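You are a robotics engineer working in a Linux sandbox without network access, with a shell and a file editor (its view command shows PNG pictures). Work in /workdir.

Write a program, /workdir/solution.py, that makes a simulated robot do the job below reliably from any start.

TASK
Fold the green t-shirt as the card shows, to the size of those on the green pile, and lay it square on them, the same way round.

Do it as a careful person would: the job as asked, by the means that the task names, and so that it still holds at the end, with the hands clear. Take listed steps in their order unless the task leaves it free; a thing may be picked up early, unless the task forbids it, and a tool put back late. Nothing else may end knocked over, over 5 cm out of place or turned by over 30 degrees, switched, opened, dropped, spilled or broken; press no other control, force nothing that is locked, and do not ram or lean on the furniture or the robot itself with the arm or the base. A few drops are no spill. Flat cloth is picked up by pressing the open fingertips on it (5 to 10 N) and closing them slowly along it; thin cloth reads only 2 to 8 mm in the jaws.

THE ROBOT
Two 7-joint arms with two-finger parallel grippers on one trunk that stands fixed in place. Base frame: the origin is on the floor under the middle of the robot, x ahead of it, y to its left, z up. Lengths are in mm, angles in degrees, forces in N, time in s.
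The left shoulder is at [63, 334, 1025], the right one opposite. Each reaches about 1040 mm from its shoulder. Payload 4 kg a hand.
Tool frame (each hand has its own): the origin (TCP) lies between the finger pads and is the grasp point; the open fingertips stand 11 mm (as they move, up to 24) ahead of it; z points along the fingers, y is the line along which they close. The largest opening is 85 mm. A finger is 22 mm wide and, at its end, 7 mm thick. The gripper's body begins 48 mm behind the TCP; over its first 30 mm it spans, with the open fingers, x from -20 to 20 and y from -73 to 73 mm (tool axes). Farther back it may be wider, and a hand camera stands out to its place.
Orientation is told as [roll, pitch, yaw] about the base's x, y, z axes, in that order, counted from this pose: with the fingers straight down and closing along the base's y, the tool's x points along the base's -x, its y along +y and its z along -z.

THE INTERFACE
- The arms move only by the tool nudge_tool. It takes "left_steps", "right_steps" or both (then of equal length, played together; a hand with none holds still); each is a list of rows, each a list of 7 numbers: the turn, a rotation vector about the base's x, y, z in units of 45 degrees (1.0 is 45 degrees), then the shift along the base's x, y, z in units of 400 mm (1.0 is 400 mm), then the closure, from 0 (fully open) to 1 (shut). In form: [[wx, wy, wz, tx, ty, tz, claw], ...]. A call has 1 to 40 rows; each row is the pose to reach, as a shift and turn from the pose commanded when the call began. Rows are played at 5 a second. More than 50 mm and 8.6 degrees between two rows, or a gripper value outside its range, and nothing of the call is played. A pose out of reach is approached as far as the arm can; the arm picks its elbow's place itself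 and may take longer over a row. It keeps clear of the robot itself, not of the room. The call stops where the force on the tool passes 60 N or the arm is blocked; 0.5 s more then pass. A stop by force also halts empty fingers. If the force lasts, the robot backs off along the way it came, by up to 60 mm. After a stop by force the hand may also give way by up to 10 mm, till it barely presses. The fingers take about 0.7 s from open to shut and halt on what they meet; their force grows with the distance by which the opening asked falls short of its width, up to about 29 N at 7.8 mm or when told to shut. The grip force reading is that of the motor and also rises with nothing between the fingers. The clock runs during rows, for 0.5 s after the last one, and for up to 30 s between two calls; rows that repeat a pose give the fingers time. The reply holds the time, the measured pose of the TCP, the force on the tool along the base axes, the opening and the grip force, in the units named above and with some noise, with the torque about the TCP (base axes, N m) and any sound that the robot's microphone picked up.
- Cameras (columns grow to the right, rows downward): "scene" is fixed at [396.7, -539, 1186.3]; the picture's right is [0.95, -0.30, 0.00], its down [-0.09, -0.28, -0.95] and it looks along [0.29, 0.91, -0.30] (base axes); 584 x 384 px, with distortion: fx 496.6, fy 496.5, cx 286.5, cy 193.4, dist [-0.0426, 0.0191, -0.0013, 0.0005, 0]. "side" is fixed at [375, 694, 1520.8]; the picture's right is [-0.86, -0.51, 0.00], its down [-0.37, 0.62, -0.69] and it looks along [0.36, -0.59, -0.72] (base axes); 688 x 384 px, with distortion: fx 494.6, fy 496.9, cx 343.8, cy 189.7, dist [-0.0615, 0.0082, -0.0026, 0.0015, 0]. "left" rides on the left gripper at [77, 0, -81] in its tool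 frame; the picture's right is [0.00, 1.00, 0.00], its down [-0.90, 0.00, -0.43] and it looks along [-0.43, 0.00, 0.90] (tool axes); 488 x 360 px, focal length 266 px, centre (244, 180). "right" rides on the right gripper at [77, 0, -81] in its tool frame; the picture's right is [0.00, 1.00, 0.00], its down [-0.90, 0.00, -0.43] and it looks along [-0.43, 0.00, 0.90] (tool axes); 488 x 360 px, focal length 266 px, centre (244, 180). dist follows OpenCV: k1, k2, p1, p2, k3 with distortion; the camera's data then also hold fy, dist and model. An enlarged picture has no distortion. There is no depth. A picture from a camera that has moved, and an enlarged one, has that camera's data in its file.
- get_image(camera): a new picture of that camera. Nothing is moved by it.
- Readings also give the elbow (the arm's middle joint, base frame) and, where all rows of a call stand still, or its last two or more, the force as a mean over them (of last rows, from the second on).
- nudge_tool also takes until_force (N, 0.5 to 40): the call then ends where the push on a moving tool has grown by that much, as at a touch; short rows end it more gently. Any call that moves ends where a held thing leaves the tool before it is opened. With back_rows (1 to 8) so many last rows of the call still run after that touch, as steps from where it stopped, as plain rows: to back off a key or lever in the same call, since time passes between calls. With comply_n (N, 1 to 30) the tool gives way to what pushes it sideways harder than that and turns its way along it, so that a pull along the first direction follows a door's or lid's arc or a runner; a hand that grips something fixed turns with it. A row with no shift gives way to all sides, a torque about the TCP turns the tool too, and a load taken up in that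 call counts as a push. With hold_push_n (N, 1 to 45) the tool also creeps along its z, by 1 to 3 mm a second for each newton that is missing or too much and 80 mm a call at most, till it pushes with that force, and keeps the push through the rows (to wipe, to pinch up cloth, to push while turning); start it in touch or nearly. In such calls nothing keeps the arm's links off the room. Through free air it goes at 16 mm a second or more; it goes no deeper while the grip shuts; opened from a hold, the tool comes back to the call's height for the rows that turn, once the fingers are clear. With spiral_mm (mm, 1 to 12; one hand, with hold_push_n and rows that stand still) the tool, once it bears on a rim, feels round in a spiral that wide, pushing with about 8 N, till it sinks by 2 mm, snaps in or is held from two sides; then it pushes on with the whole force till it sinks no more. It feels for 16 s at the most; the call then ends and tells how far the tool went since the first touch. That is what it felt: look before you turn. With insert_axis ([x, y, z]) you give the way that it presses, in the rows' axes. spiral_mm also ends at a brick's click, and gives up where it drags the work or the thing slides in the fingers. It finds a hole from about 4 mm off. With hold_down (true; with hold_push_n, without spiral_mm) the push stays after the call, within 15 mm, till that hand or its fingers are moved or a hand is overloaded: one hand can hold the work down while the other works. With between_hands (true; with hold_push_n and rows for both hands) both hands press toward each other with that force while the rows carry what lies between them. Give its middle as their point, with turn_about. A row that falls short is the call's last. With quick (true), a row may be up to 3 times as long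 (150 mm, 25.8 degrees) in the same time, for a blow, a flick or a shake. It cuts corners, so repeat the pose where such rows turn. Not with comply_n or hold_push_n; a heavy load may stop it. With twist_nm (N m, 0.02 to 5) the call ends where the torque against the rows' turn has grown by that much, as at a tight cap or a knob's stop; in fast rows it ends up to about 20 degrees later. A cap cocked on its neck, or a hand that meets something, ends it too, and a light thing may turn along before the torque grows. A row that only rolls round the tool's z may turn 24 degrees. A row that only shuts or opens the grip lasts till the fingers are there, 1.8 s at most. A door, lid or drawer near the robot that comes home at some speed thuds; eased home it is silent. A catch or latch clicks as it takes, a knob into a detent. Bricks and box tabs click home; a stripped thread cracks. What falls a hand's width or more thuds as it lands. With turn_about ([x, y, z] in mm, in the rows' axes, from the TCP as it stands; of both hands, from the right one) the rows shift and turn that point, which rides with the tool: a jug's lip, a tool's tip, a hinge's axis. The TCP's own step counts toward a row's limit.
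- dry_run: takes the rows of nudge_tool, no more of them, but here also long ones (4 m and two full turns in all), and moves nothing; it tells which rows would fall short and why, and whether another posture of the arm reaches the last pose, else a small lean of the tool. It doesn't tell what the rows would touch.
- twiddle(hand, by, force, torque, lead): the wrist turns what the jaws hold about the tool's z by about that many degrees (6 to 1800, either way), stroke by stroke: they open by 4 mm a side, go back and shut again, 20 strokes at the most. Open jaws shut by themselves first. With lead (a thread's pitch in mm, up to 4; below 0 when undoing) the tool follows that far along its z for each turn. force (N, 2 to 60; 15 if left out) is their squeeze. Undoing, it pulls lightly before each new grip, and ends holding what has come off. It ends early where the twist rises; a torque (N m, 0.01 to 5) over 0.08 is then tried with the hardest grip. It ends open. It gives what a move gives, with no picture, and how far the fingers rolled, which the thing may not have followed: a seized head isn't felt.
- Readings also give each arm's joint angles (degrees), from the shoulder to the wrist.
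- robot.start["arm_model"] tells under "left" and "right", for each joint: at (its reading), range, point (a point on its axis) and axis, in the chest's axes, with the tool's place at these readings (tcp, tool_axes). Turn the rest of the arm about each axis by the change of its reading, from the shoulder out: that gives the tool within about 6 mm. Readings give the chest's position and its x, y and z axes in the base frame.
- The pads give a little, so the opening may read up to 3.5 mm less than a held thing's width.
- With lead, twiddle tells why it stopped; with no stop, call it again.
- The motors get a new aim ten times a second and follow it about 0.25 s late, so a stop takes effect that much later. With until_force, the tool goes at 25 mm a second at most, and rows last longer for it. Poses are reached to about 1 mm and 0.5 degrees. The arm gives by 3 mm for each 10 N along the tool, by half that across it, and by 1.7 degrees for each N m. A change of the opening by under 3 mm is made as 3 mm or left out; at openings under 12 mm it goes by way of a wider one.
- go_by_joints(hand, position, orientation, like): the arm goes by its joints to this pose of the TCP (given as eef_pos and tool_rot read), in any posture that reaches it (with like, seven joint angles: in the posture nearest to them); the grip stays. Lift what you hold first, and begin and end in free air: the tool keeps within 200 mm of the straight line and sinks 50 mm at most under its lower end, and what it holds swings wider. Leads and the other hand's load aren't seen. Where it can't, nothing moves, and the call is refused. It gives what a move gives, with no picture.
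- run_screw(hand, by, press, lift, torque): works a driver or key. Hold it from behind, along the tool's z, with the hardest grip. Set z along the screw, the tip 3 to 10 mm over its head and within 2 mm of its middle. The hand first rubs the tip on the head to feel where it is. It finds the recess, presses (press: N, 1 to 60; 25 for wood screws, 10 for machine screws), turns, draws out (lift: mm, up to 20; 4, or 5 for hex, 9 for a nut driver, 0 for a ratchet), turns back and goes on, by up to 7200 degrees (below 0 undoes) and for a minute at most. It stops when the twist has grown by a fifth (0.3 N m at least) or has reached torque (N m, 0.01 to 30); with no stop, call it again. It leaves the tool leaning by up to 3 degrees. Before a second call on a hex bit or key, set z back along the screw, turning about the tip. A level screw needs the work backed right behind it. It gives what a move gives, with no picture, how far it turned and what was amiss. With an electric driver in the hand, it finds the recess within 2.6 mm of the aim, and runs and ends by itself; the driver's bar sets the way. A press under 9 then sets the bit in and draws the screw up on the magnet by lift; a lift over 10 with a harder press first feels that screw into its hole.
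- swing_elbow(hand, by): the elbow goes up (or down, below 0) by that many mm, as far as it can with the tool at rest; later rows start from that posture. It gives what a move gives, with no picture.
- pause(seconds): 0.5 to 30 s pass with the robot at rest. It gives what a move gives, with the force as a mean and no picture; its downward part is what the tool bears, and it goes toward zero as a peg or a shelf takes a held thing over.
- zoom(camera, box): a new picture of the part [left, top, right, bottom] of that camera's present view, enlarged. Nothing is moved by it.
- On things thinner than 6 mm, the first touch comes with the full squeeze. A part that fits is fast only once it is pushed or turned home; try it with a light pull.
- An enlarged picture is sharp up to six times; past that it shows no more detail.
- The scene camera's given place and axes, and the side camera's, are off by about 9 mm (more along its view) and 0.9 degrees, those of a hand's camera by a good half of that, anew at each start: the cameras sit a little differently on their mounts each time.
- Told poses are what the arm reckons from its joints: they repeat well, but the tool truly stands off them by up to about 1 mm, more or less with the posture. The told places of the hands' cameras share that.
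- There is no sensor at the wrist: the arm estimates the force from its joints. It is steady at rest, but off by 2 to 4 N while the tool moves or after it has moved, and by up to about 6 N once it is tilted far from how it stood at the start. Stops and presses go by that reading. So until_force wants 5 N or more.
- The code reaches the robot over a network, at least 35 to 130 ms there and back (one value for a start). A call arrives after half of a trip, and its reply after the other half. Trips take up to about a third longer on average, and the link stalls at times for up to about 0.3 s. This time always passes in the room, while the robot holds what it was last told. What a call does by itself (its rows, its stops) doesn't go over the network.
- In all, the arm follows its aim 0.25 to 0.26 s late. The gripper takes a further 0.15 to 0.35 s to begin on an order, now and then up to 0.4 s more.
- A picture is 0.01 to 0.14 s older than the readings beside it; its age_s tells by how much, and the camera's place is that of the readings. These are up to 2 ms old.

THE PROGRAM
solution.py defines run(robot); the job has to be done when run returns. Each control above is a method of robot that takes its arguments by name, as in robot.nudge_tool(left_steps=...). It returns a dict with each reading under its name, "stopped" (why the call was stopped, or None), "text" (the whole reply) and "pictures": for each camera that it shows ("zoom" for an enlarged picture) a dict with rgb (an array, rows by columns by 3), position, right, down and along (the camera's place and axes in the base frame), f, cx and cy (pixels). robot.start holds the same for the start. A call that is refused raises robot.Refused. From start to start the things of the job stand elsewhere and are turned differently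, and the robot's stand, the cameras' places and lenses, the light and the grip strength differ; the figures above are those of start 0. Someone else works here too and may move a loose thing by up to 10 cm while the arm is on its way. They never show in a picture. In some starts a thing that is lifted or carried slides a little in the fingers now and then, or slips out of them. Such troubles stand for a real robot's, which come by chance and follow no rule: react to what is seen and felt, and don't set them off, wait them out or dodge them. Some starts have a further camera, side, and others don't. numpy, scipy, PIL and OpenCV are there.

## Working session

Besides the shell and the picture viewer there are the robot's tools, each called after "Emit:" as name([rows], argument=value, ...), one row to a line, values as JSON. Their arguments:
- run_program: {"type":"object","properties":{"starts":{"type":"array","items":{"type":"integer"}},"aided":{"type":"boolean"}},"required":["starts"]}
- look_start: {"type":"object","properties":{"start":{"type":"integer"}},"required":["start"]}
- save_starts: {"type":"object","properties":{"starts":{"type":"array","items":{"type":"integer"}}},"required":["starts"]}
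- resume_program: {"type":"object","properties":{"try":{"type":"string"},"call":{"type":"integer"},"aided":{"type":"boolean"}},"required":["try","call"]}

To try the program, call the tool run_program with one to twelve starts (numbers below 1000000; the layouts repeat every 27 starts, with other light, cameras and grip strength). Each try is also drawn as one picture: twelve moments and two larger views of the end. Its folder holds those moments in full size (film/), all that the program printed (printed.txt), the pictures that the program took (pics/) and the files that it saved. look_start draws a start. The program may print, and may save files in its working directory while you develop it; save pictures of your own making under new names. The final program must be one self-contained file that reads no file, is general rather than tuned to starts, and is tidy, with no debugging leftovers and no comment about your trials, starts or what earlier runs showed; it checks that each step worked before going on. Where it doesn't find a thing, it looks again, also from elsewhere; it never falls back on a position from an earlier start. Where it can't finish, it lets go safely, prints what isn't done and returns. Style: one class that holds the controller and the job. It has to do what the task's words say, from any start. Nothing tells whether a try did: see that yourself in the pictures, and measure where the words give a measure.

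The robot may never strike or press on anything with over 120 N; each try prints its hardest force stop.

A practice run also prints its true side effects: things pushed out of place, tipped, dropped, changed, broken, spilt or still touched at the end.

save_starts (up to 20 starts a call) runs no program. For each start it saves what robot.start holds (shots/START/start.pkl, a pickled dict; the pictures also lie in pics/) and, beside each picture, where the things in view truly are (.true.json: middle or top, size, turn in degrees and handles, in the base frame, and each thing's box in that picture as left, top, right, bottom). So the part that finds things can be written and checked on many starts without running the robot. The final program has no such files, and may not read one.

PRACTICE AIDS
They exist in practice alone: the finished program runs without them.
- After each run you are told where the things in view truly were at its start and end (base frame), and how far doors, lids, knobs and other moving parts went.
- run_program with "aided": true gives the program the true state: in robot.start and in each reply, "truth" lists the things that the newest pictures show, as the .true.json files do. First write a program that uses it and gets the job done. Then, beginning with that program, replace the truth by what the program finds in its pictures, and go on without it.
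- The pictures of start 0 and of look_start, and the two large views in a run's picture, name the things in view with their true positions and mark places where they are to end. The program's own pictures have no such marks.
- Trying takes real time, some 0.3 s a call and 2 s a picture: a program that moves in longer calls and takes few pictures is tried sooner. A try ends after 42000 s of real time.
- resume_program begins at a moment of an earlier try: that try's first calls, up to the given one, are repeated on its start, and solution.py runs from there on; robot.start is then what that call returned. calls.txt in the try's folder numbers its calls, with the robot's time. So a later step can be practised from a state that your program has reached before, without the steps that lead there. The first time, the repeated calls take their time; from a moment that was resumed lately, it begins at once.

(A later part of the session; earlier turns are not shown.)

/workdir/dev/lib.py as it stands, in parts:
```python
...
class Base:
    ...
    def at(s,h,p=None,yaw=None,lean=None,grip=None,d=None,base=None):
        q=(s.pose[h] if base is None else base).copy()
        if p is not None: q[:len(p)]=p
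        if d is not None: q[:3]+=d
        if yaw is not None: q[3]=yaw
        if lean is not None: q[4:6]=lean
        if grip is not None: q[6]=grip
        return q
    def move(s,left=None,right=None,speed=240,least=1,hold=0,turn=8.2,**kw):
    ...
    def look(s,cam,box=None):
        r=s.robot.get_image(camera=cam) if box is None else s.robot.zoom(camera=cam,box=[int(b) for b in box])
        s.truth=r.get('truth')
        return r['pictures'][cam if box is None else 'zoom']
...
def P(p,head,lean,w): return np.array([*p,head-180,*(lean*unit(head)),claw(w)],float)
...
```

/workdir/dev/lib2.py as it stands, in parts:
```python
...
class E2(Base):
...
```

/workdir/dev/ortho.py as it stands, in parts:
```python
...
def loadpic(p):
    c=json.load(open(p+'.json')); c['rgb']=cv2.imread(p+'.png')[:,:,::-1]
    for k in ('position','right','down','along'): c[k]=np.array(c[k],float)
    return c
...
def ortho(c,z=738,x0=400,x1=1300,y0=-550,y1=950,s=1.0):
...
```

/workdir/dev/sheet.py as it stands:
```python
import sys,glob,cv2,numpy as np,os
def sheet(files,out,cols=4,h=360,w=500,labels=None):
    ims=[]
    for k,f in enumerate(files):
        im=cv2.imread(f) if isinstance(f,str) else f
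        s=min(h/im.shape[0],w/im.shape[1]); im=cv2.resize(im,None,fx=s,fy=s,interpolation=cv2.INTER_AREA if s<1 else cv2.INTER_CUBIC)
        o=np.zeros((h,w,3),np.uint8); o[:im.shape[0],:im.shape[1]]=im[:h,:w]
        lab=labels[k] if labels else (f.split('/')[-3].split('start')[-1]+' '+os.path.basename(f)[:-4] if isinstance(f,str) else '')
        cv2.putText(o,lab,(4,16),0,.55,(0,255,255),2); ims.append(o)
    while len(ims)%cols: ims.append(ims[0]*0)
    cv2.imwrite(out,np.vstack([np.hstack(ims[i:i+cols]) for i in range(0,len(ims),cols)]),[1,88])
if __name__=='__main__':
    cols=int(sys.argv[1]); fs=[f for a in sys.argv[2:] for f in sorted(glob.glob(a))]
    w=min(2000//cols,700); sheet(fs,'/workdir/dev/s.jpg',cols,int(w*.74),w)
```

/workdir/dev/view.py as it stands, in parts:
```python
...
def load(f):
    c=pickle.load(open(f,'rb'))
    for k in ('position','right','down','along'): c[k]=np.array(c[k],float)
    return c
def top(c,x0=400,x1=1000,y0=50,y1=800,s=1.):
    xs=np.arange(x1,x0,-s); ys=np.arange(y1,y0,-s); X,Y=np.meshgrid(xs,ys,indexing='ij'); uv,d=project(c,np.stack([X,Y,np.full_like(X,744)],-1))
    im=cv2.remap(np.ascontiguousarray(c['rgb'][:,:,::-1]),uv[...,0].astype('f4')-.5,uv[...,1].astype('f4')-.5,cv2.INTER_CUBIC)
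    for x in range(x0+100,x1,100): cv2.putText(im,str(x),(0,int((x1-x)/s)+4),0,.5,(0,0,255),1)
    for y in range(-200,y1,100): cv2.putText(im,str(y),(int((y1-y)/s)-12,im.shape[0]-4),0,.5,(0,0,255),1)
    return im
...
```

```bash
cd /workdir; python3 - <<'EOF'
import sys; sys.path.insert(0,'dev')
from view import *
ims=[];labs=[]
for k,n in((23,'044_far_all'),(26,'049_far_all'),(23,'024_g3_all'),(5,'019_g3_all')):
    c=load(f'runs/009_start{k}/my/{n}.pkl'); im=top(c,450,950,100,720,.66)
    for x in range(450,951,50): cv2.line(im,(0,int((950-x)/.66)),(2000,int((950-x)/.66)),(200,200,200),1)
    for y in range(100,721,50): cv2.line(im,(int((720-y)/.66),0),(int((720-y)/.66),2000),(200,200,200),1)
    t=c['truth']
    for p in t['own_corners']+[t['neck']]: cv2.circle(im,(int((720-p[1])/.66),int((950-p[0])/.66)),4,(0,0,255),-1)
    ims.append(im); labs.append(f'{k} {n}')
sheet(ims,'dev/s.jpg',2,758,940,labs)
EOF
```

```text
(no output)
```

View /workdir/dev/s.jpg

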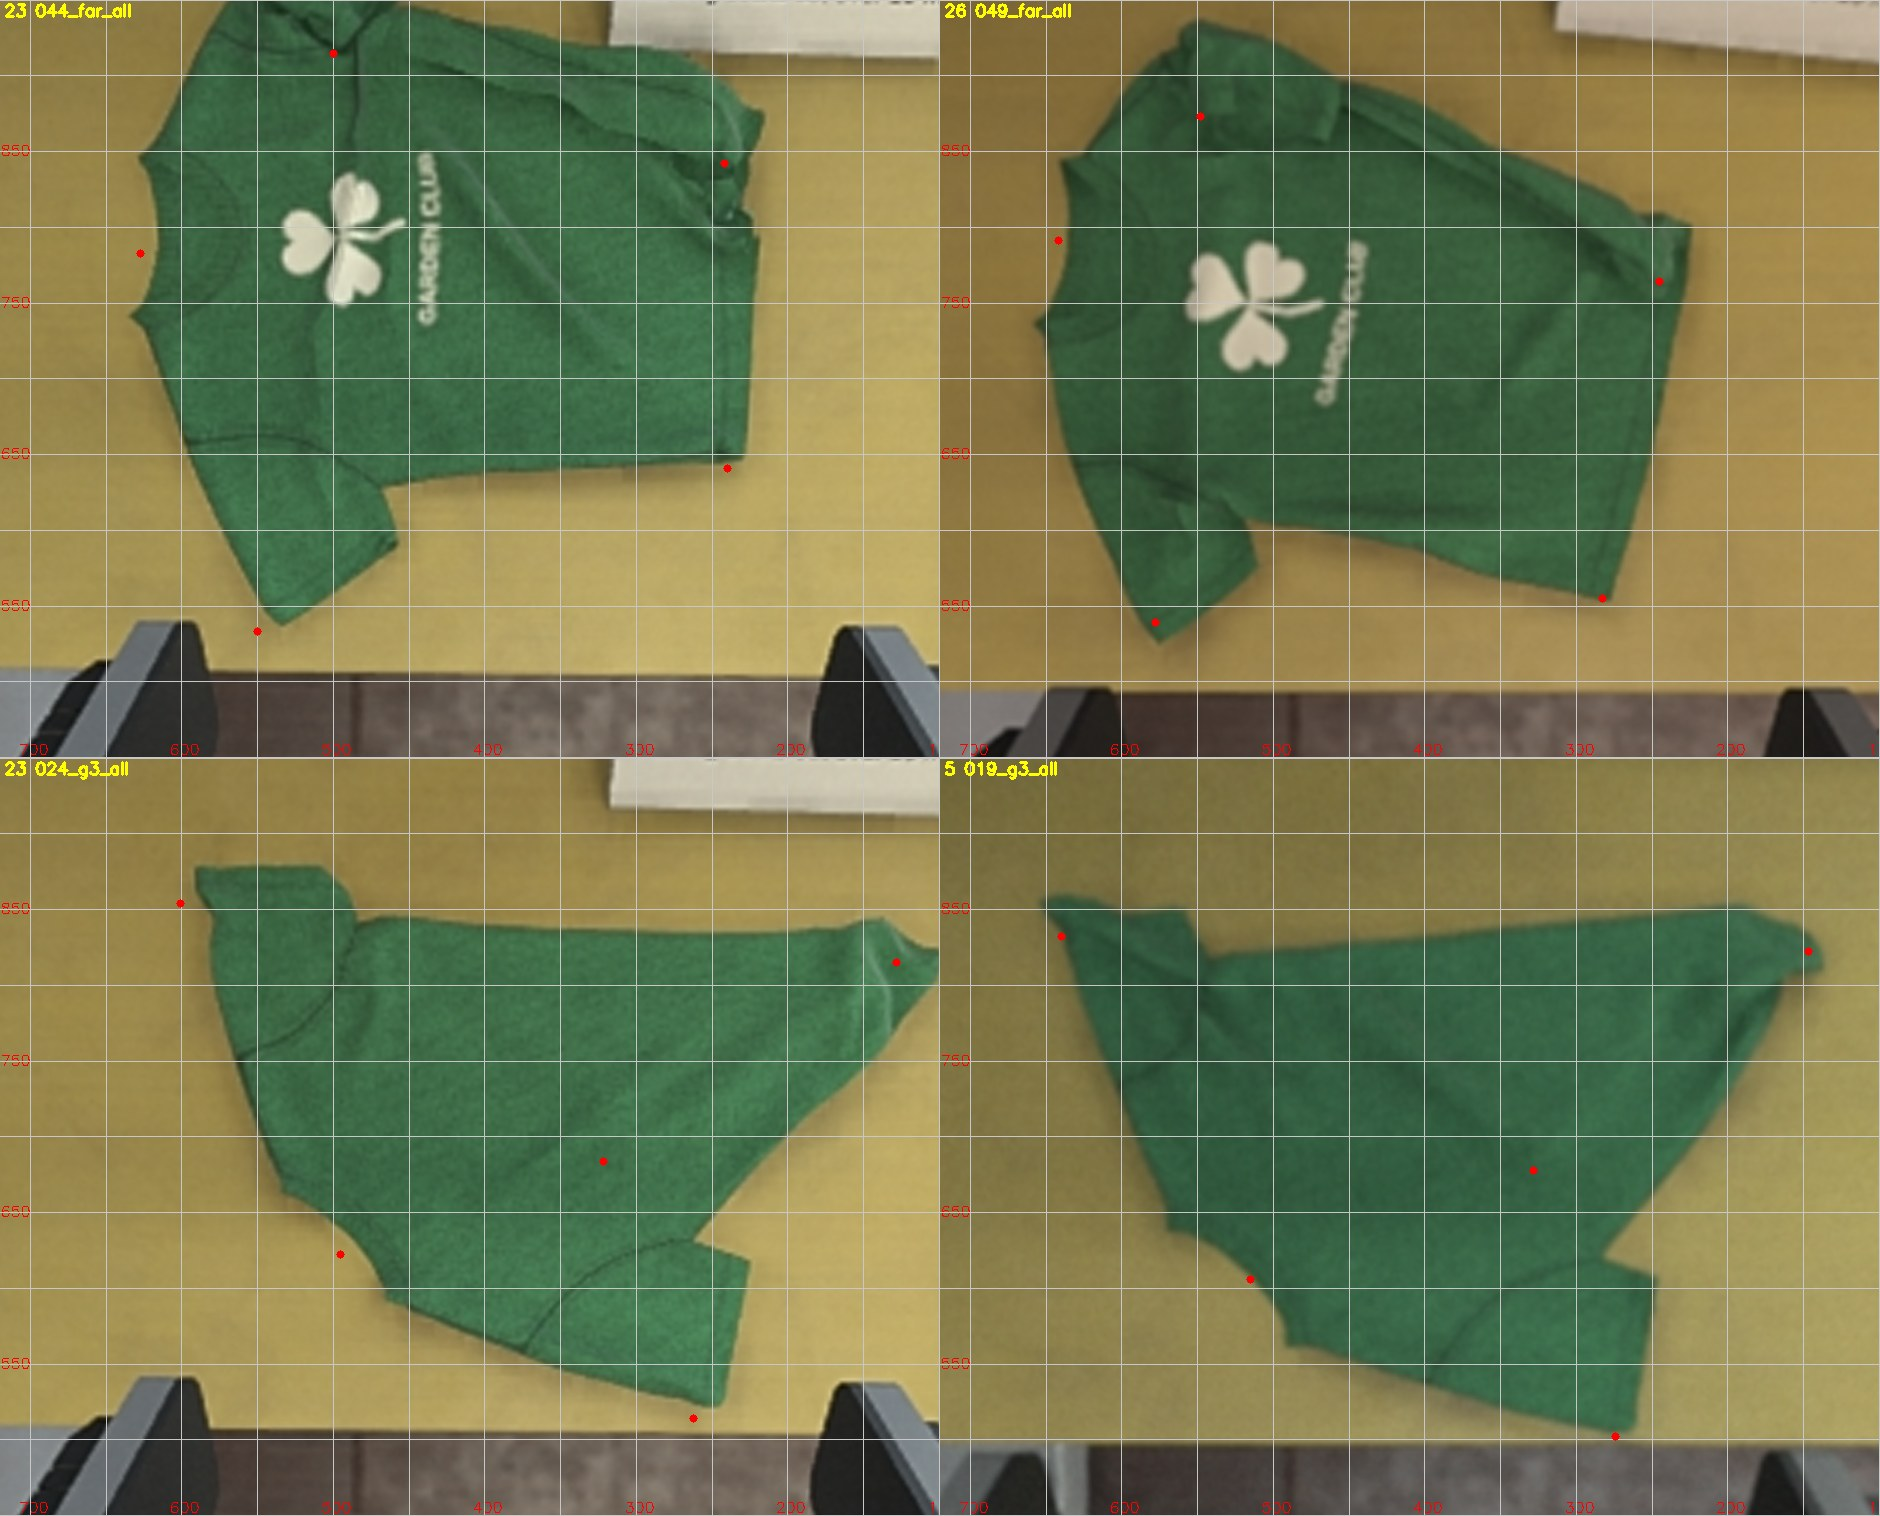

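```bash
cd /workdir; R=runs/009_start; a=(); for k in 24 20 13 6; do a+=("${R}$k/my/005_g1_z0*" "${R}$k/my/008_g3_above*" "${R}$k/my/010_g3_shut*" "${R}$k/my/012_g3_end*" "${R}$k/my/013_g3_all*"); done; python3 dev/view.py 5 r "${a[@]}"; for k in 24 20 13 6; do grep -A8 -m1 "^diagonal" ${R}$k/log.txt | grep -E "^#|pinch right" | tail -4 | cut -c1-160; done
```

```text
#22 t=45.6 real=1128 l:[602.9, 683.7, 769.8] Fz5.5 o5.0 g22.8 r:[574.3, 279.2, 768.3] Fz6.3 o3.6 g9.9 
#25 t=50.5 real=1426 l:[811.7, 625.1, 774.9] Fz0.6 o5.0 g22.6 r:[807.4, 139.3, 774.0] Fz0.5 o3.6 g9.7 
#28 t=54.0 real=1664 l:[809.8, 629.3, 880.5] Fz0.1 o29.9 g0.1 r:[808.7, 135.2, 880.3] Fz-2.2 o29.5 g0.0 
#29 t=57.7 real=1679 l:[500.7, 400.0, 1225.7] Fz-0.1 o85.3 g0.1 r:[428.2, -200.5, 1045.4] Fz0.9 o85.3 g0.1 
#22 t=48.2 real=1236 l:[605.4, 688.2, 769.1] Fz6.3 o5.1 g27.1 r:[592.1, 284.6, 768.1] Fz2.9 o0.0 g0.0 
#25 t=53.6 real=1654 l:[811.7, 628.7, 773.8] Fz4.9 o4.8 g25.4 r:[809.3, 135.1, 770.4] Fz-0.5 o0.0 g0.0 
#28 t=56.8 real=1913 l:[810.1, 629.7, 881.4] Fz1.0 o29.4 g0.1 r:[809.2, 135.2, 880.7] Fz0.2 o30.1 g0.0 
#29 t=60.6 real=1926 l:[501.1, 400.1, 1226.5] Fz0.4 o85.1 g0.1 r:[429.5, -200.6, 1046.4] Fz-1.5 o85.1 g0.1 
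#22 t=47.5 real=1282 l:[599.7, 678.6, 769.1] Fz7.9 o5.1 g19.8 r:[588.8, 281.4, 767.1] Fz5.6 o2.0 g38.6 
#25 t=52.7 real=1663 l:[812.5, 623.9, 773.3] Fz0.9 o4.4 g38.7 r:[807.1, 138.1, 772.7] Fz-0.5 o2.0 g38.7 
#28 t=56.3 real=1950 l:[810.2, 629.3, 880.1] Fz-2.6 o30.3 g0.1 r:[809.1, 134.5, 879.4] Fz-0.5 o29.9 g0.1 
#29 t=60.0 real=1961 l:[501.2, 400.3, 1225.5] Fz-0.2 o84.7 g0.0 r:[429.2, -200.8, 1044.7] Fz-0.1 o84.7 g0.0 
#23 t=48.9 real=1175 l:[611.2, 679.6, 768.5] Fz6.4 o6.8 g13.1 r:[587.8, 274.7, 767.9] Fz6.5 o3.2 g19.0 
#26 t=54.3 real=1591 l:[812.9, 623.9, 775.2] Fz0.6 o6.8 g12.8 r:[808.0, 139.2, 772.8] Fz-0.7 o3.2 g18.7 
#29 t=57.8 real=1876 l:[810.7, 629.5, 882.9] Fz-1.5 o29.6 g0.0 r:[808.7, 134.7, 879.0] Fz-0.7 o30.4 g0.1 
#30 t=61.7 real=1890 l:[502.6, 400.3, 1228.5] Fz0.2 o85.2 g0.0 r:[429.0, -200.2, 1044.9] Fz0.9 o85.2 g0.1 
```

View /workdir/dev/s.jpg

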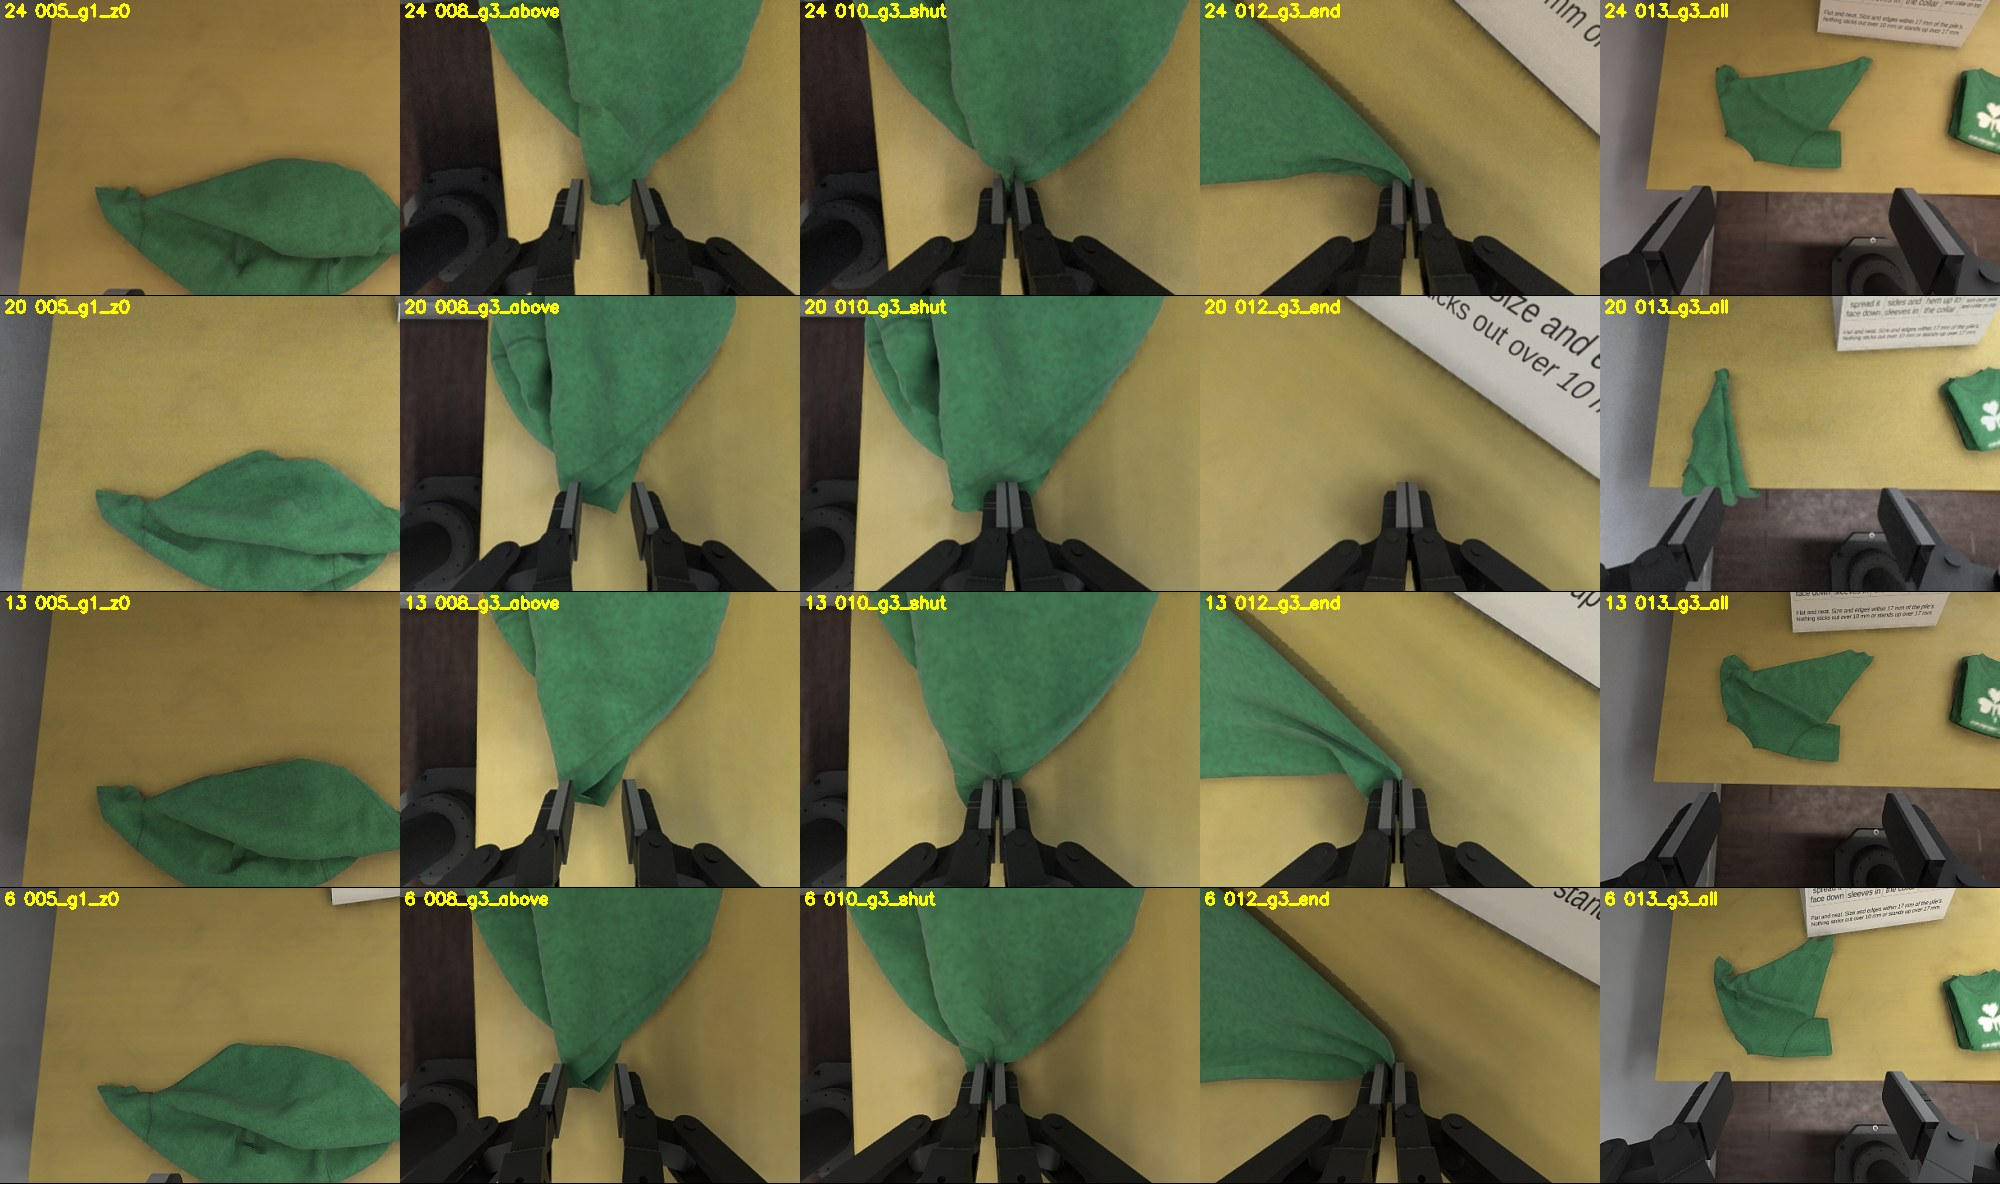

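```bash
cd /workdir; python3 - <<'EOF'
import sys; sys.path.insert(0,'dev')
from ortho import *
from sheet import sheet
ims=[];labs=[]
for k in range(27):
    c=loadpic(f'shots/{k}/pics/000_scene'); im=ortho(c,740,450,1150,-350,850,3.0)
    ims.append(im); labs.append(str(k))
sheet(ims,'dev/s.jpg',5,234,400,labs)
EOF
```

```text
(no output)
```

View /workdir/dev/s.jpg

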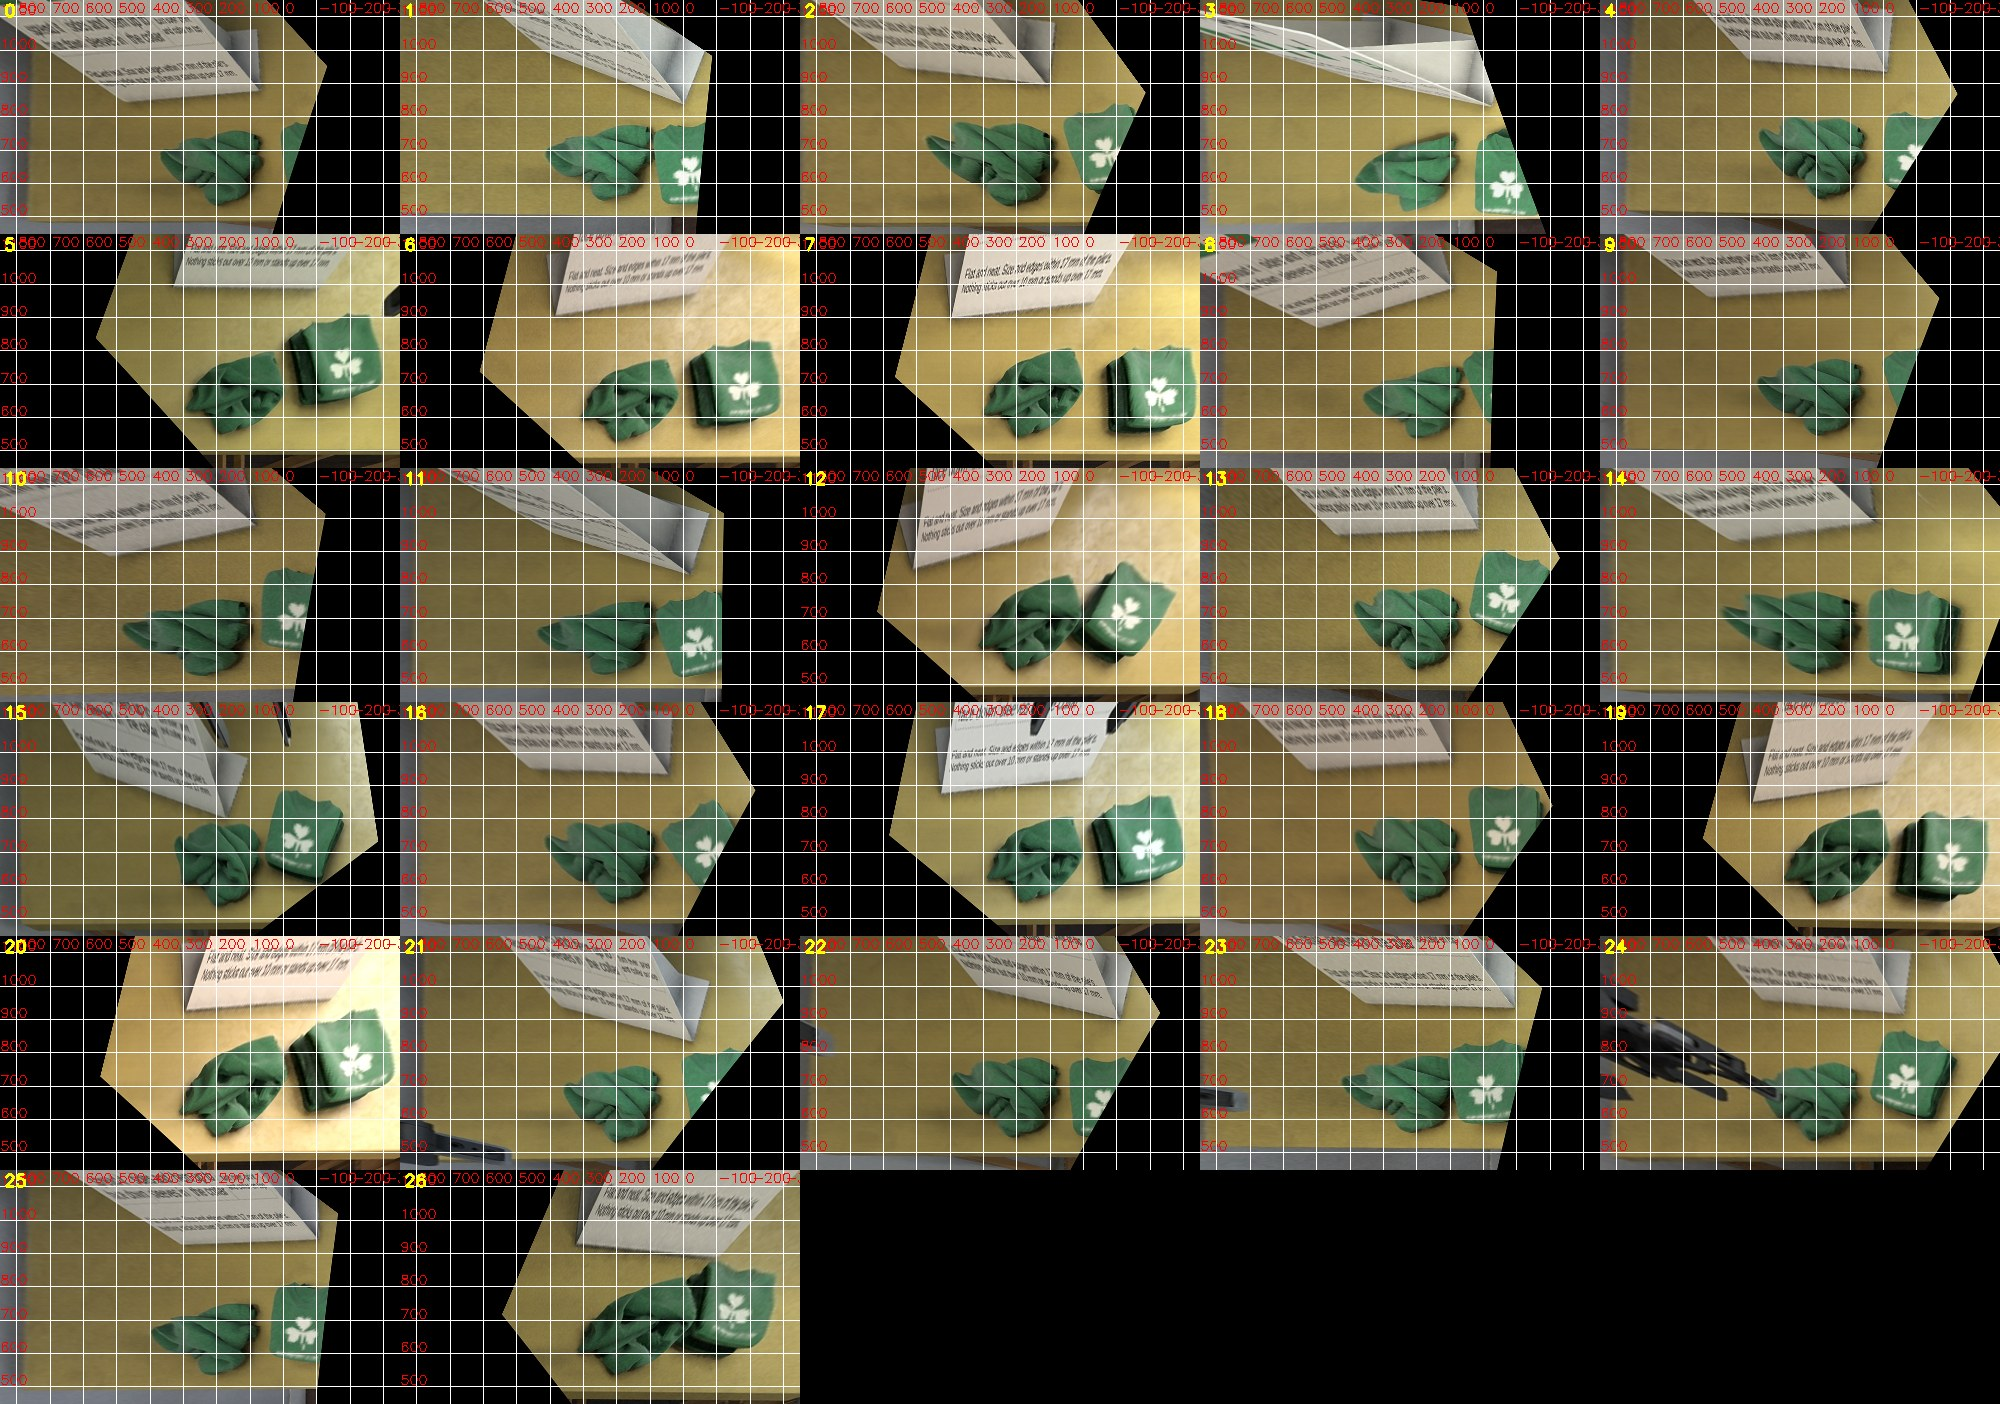

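```bash
cd /workdir
cp solution.py dev/exp3.py; cat > solution.py <<'EOF'
import sys,traceback; sys.path.insert(0,'/workdir/dev')
from lib2 import *
def run(robot):
    s=E2(robot); os.makedirs('my',exist_ok=True)
    s.move(right=P([400,-480,1050],0,15,85))
    V=[([503,400,1230],0,35),([560,250,1200],-45,45),([720,200,1010],0,55),([640,80,1060],-85,30),([640,-70,1110],-35,25),([620,-20,1060],60,25),([620,170,1150],0,15),([627,400,1200],0,15)]
    for i,(p,hd,l) in enumerate(V):
        s.move(left=P(p,hd,l,85),hold=2); q=dict(s.look('left')); q['truth']=s.truth; pickle.dump(q,open(f'my/{i:03d}_cal.pkl','wb'))
        if i==4:
            q=dict(s.look('left',[122,60,366,240])); q['truth']=s.truth; pickle.dump(q,open(f'my/{i:03d}_zoom.pkl','wb'))
    s.move(left=P([620,600,790],0,0,30),hold=1); s.move(left=s.at('left',d=[0,0,-50]),until_force=6); s.move(left=s.at('left'),least=3); s.move(left=s.at('left',d=[0,0,50]),hold=2)
EOF
```

```text
(no output)
```

Emit:
run_program(starts=[1,12,15,16,20,26], aided=true)

```text
start 1: the program ran to its end; ended at 51 s after 24 calls; force stops 0; side effects: none; picture: runs/010_start1/film.png
truly, at the start (base frame, mm): green t-shirt middle [652.0, 174.0, 766.0], its own corners (two of the hem, then the upper outer ends) [[670.0, 167.0, 741.0], [636.0, 225.0, 741.0], [614.0, 261.0, 745.0], [719.0, 101.0, 741.0]], the middle of its top edge [651.0, 289.0, 741.0], 24% lying open; folded green t-shirt middle [646.0, -72.0, 771.0], turned -84.0 degrees; folded green t-shirt middle [658.0, -63.0, 750.0], turned -86.0 degrees
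truly, at the end (base frame, mm): green t-shirt middle [652.0, 174.0, 766.0], its own corners (two of the hem, then the upper outer ends) [[670.0, 167.0, 741.0], [636.0, 225.0, 741.0], [614.0, 261.0, 745.0], [719.0, 101.0, 741.0]], the middle of its top edge [651.0, 289.0, 741.0], 24% lying open

start 12: the program ran to its end; ended at 52 s after 24 calls; force stops 0; side effects: none; picture: runs/010_start12/film.png
truly, at the start (base frame, mm): green t-shirt middle [652.0, 174.0, 766.0], its own corners (two of the hem, then the upper outer ends) [[670.0, 167.0, 741.0], [636.0, 225.0, 741.0], [614.0, 261.0, 745.0], [719.0, 101.0, 741.0]], the middle of its top edge [651.0, 289.0, 741.0], 24% lying open
truly, at the end (base frame, mm): green t-shirt middle [652.0, 174.0, 766.0], its own corners (two of the hem, then the upper outer ends) [[670.0, 167.0, 741.0], [636.0, 225.0, 741.0], [614.0, 261.0, 745.0], [719.0, 101.0, 741.0]], the middle of its top edge [651.0, 289.0, 741.0], 24% lying open; folding card middle [987.0, 333.0, 873.0], turned -75.0 degrees

start 15: the program ran to its end; ended at 50 s after 24 calls; force stops 0; side effects: none; picture: runs/010_start15/film.png
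truly, at the start (base frame, mm): green t-shirt middle [652.0, 174.0, 766.0], its own corners (two of the hem, then the upper outer ends) [[670.0, 167.0, 741.0], [636.0, 225.0, 741.0], [614.0, 261.0, 745.0], [719.0, 101.0, 741.0]], the middle of its top edge [652.0, 289.0, 741.0], 24% lying open; folded green t-shirt middle [721.0, -68.0, 771.0], turned -107.0 degrees; folded green t-shirt middle [730.0, -67.0, 750.0], turned -110.0 degrees
truly, at the end (base frame, mm): green t-shirt middle [652.0, 174.0, 766.0], its own corners (two of the hem, then the upper outer ends) [[670.0, 167.0, 741.0], [636.0, 225.0, 741.0], [614.0, 261.0, 745.0], [719.0, 101.0, 741.0]], the middle of its top edge [652.0, 289.0, 741.0], 24% lying open; folding card middle [963.0, 338.0, 873.0], turned -110.0 degrees

start 16: the program ran to its end; ended at 52 s after 24 calls; force stops 0; side effects: none; picture: runs/010_start16/film.png
truly, at the start (base frame, mm): green t-shirt middle [652.0, 174.0, 766.0], its own corners (two of the hem, then the upper outer ends) [[670.0, 167.0, 741.0], [636.0, 225.0, 741.0], [614.0, 261.0, 745.0], [719.0, 101.0, 741.0]], the middle of its top edge [651.0, 289.0, 741.0], 24% lying open; folded green t-shirt middle [682.0, -117.0, 771.0], turned -57.0 degrees; folded green t-shirt middle [687.0, -112.0, 750.0], turned -59.0 degrees
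truly, at the end (base frame, mm): green t-shirt middle [652.0, 174.0, 766.0], its own corners (two of the hem, then the upper outer ends) [[670.0, 167.0, 741.0], [636.0, 225.0, 741.0], [614.0, 261.0, 745.0], [719.0, 101.0, 741.0]], the middle of its top edge [651.0, 289.0, 741.0], 24% lying open

start 20: the program ran to its end; ended at 52 s after 24 calls; force stops 0; side effects: none; picture: runs/010_start20/film.png
truly, at the start (base frame, mm): green t-shirt middle [652.0, 174.0, 766.0], its own corners (two of the hem, then the upper outer ends) [[670.0, 167.0, 741.0], [636.0, 225.0, 741.0], [614.0, 261.0, 745.0], [719.0, 101.0, 741.0]], the middle of its top edge [652.0, 289.0, 741.0], 24% lying open; folded green t-shirt middle [719.0, -115.0, 771.0], turned -73.0 degrees; folded green t-shirt middle [728.0, -104.0, 750.0], turned -75.0 degrees
truly, at the end (base frame, mm): green t-shirt middle [652.0, 174.0, 766.0], its own corners (two of the hem, then the upper outer ends) [[670.0, 167.0, 741.0], [636.0, 225.0, 741.0], [614.0, 261.0, 745.0], [719.0, 101.0, 741.0]], the middle of its top edge [652.0, 289.0, 741.0], 24% lying open

start 26: the program ran to its end; ended at 51 s after 24 calls; force stops 0; side effects: none; picture: runs/010_start26/film.png
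truly, at the start (base frame, mm): green t-shirt middle [652.0, 174.0, 766.0], its own corners (two of the hem, then the upper outer ends) [[670.0, 167.0, 741.0], [636.0, 225.0, 741.0], [614.0, 261.0, 745.0], [719.0, 101.0, 741.0]], the middle of its top edge [652.0, 289.0, 741.0], 24% lying open; folded green t-shirt middle [707.0, -69.0, 771.0], turned -101.0 degrees
truly, at the end (base frame, mm): green t-shirt middle [652.0, 174.0, 766.0], its own corners (two of the hem, then the upper outer ends) [[670.0, 167.0, 741.0], [636.0, 225.0, 741.0], [614.0, 261.0, 745.0], [719.0, 101.0, 741.0]], the middle of its top edge [652.0, 289.0, 741.0], 24% lying open
```

```bash
cd /workdir; R=runs/010_start; python3 dev/view.py 5 r "${R}26/my/*" "${R}12/my/004*" "${R}12/my/006*" "${R}20/my/004*" "${R}20/my/006*" ; cat ${R}26/log.txt | cut -c1-130 | tail -6; for k in 1 12 15 16 20; do tail -2 ${R}$k/log.txt | head -1 | cut -c1-100; done; python3 -c "
import pickle;c=pickle.load(open('runs/010_start26/my/004_cal.pkl','rb'));print({k:v for k,v in c.items() if k!='rgb'})"
```

```text
#18 t=41.2 real=45 l:[619.0, 170.2, 1150.1] Fz-0.4 o85.0 g0.0 
#20 t=43.1 real=50 l:[625.9, 400.2, 1200.3] Fz-0.4 o85.0 g0.1 
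#22 t=46.1 real=56 l:[618.8, 600.0, 789.9] Fz-0.8 o30.4 g0.2 
#23 t=48.1 real=60 l:[619.0, 600.6, 763.7] Fz1.8 o30.4 g0.3 stopped in row 2 (left hand): the force on the tool changed by as much
#24 t=49.2 real=62 l:[619.1, 600.6, 763.7] Fz1.2 o30.4 g0.1 
#25 t=50.6 real=64 l:[619.3, 599.9, 813.8] Fz-0.8 o30.4 g0.1 
#24 t=49.6 real=77 l:[620.3, 599.5, 764.5] Fz2.6 o29.7 g0.0 
#24 t=50.3 real=74 l:[620.3, 600.5, 763.5] Fz1.1 o30.4 g0.1 
#24 t=48.5 real=65 l:[620.1, 599.9, 763.6] Fz1.0 o29.9 g0.0 
#24 t=50.2 real=72 l:[619.8, 600.3, 763.3] Fz-0.1 o30.0 g0.1 
#24 t=50.7 real=70 l:[619.5, 600.2, 763.4] Fz-0.2 o30.4 g0.0 
{'position': array([ 669.4,  -90.6, 1216.9]), 'right': array([-5.725e-01, -8.199e-01,  7.000e-04]), 'down': array([-0.8199,  0.5725,  0.0033]), 'along': array([-0.003 ,  0.0014, -1.    ]), 'f': 265.9, 'cx': 244.0, 'cy': 180.0, 'age_s': 0.053, 'truth': [{'name': 'green t-shirt', 'centre': [652.0, 174.0, 766.0], 'corners': [[541.0, 209.0, 745.0], [590.0, 95.0, 771.0], [751.0, 83.0, 747.0], [686.0, 284.0, 748.0]], 'top_z': 813.0, 'own_corners': [[670.0, 167.0, 741.0], [636.0, 225.0, 741.0], [614.0, 261.0, 745.0], [719.0, 101.0, 741.0]], 'lies_open': 0.24, 'neck': [652.0, 289.0, 741.0]}, {'name': 'folded green t-shirt', 'centre': [707.0, -69.0, 771.0], 'size': [189.0, 229.0, 21.0], 'yaw': -101.0, 'tilt': 0, 'foot_top_z': [761.0, 782.0]}, {'name': 'folded green t-shirt', 'centre': [717.0, -71.0, 750.0], 'size': [189.0, 229.0, 21.0], 'yaw': -104.0, 'tilt': 0, 'foot_top_z': [738.0, 762.0]}]}
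```

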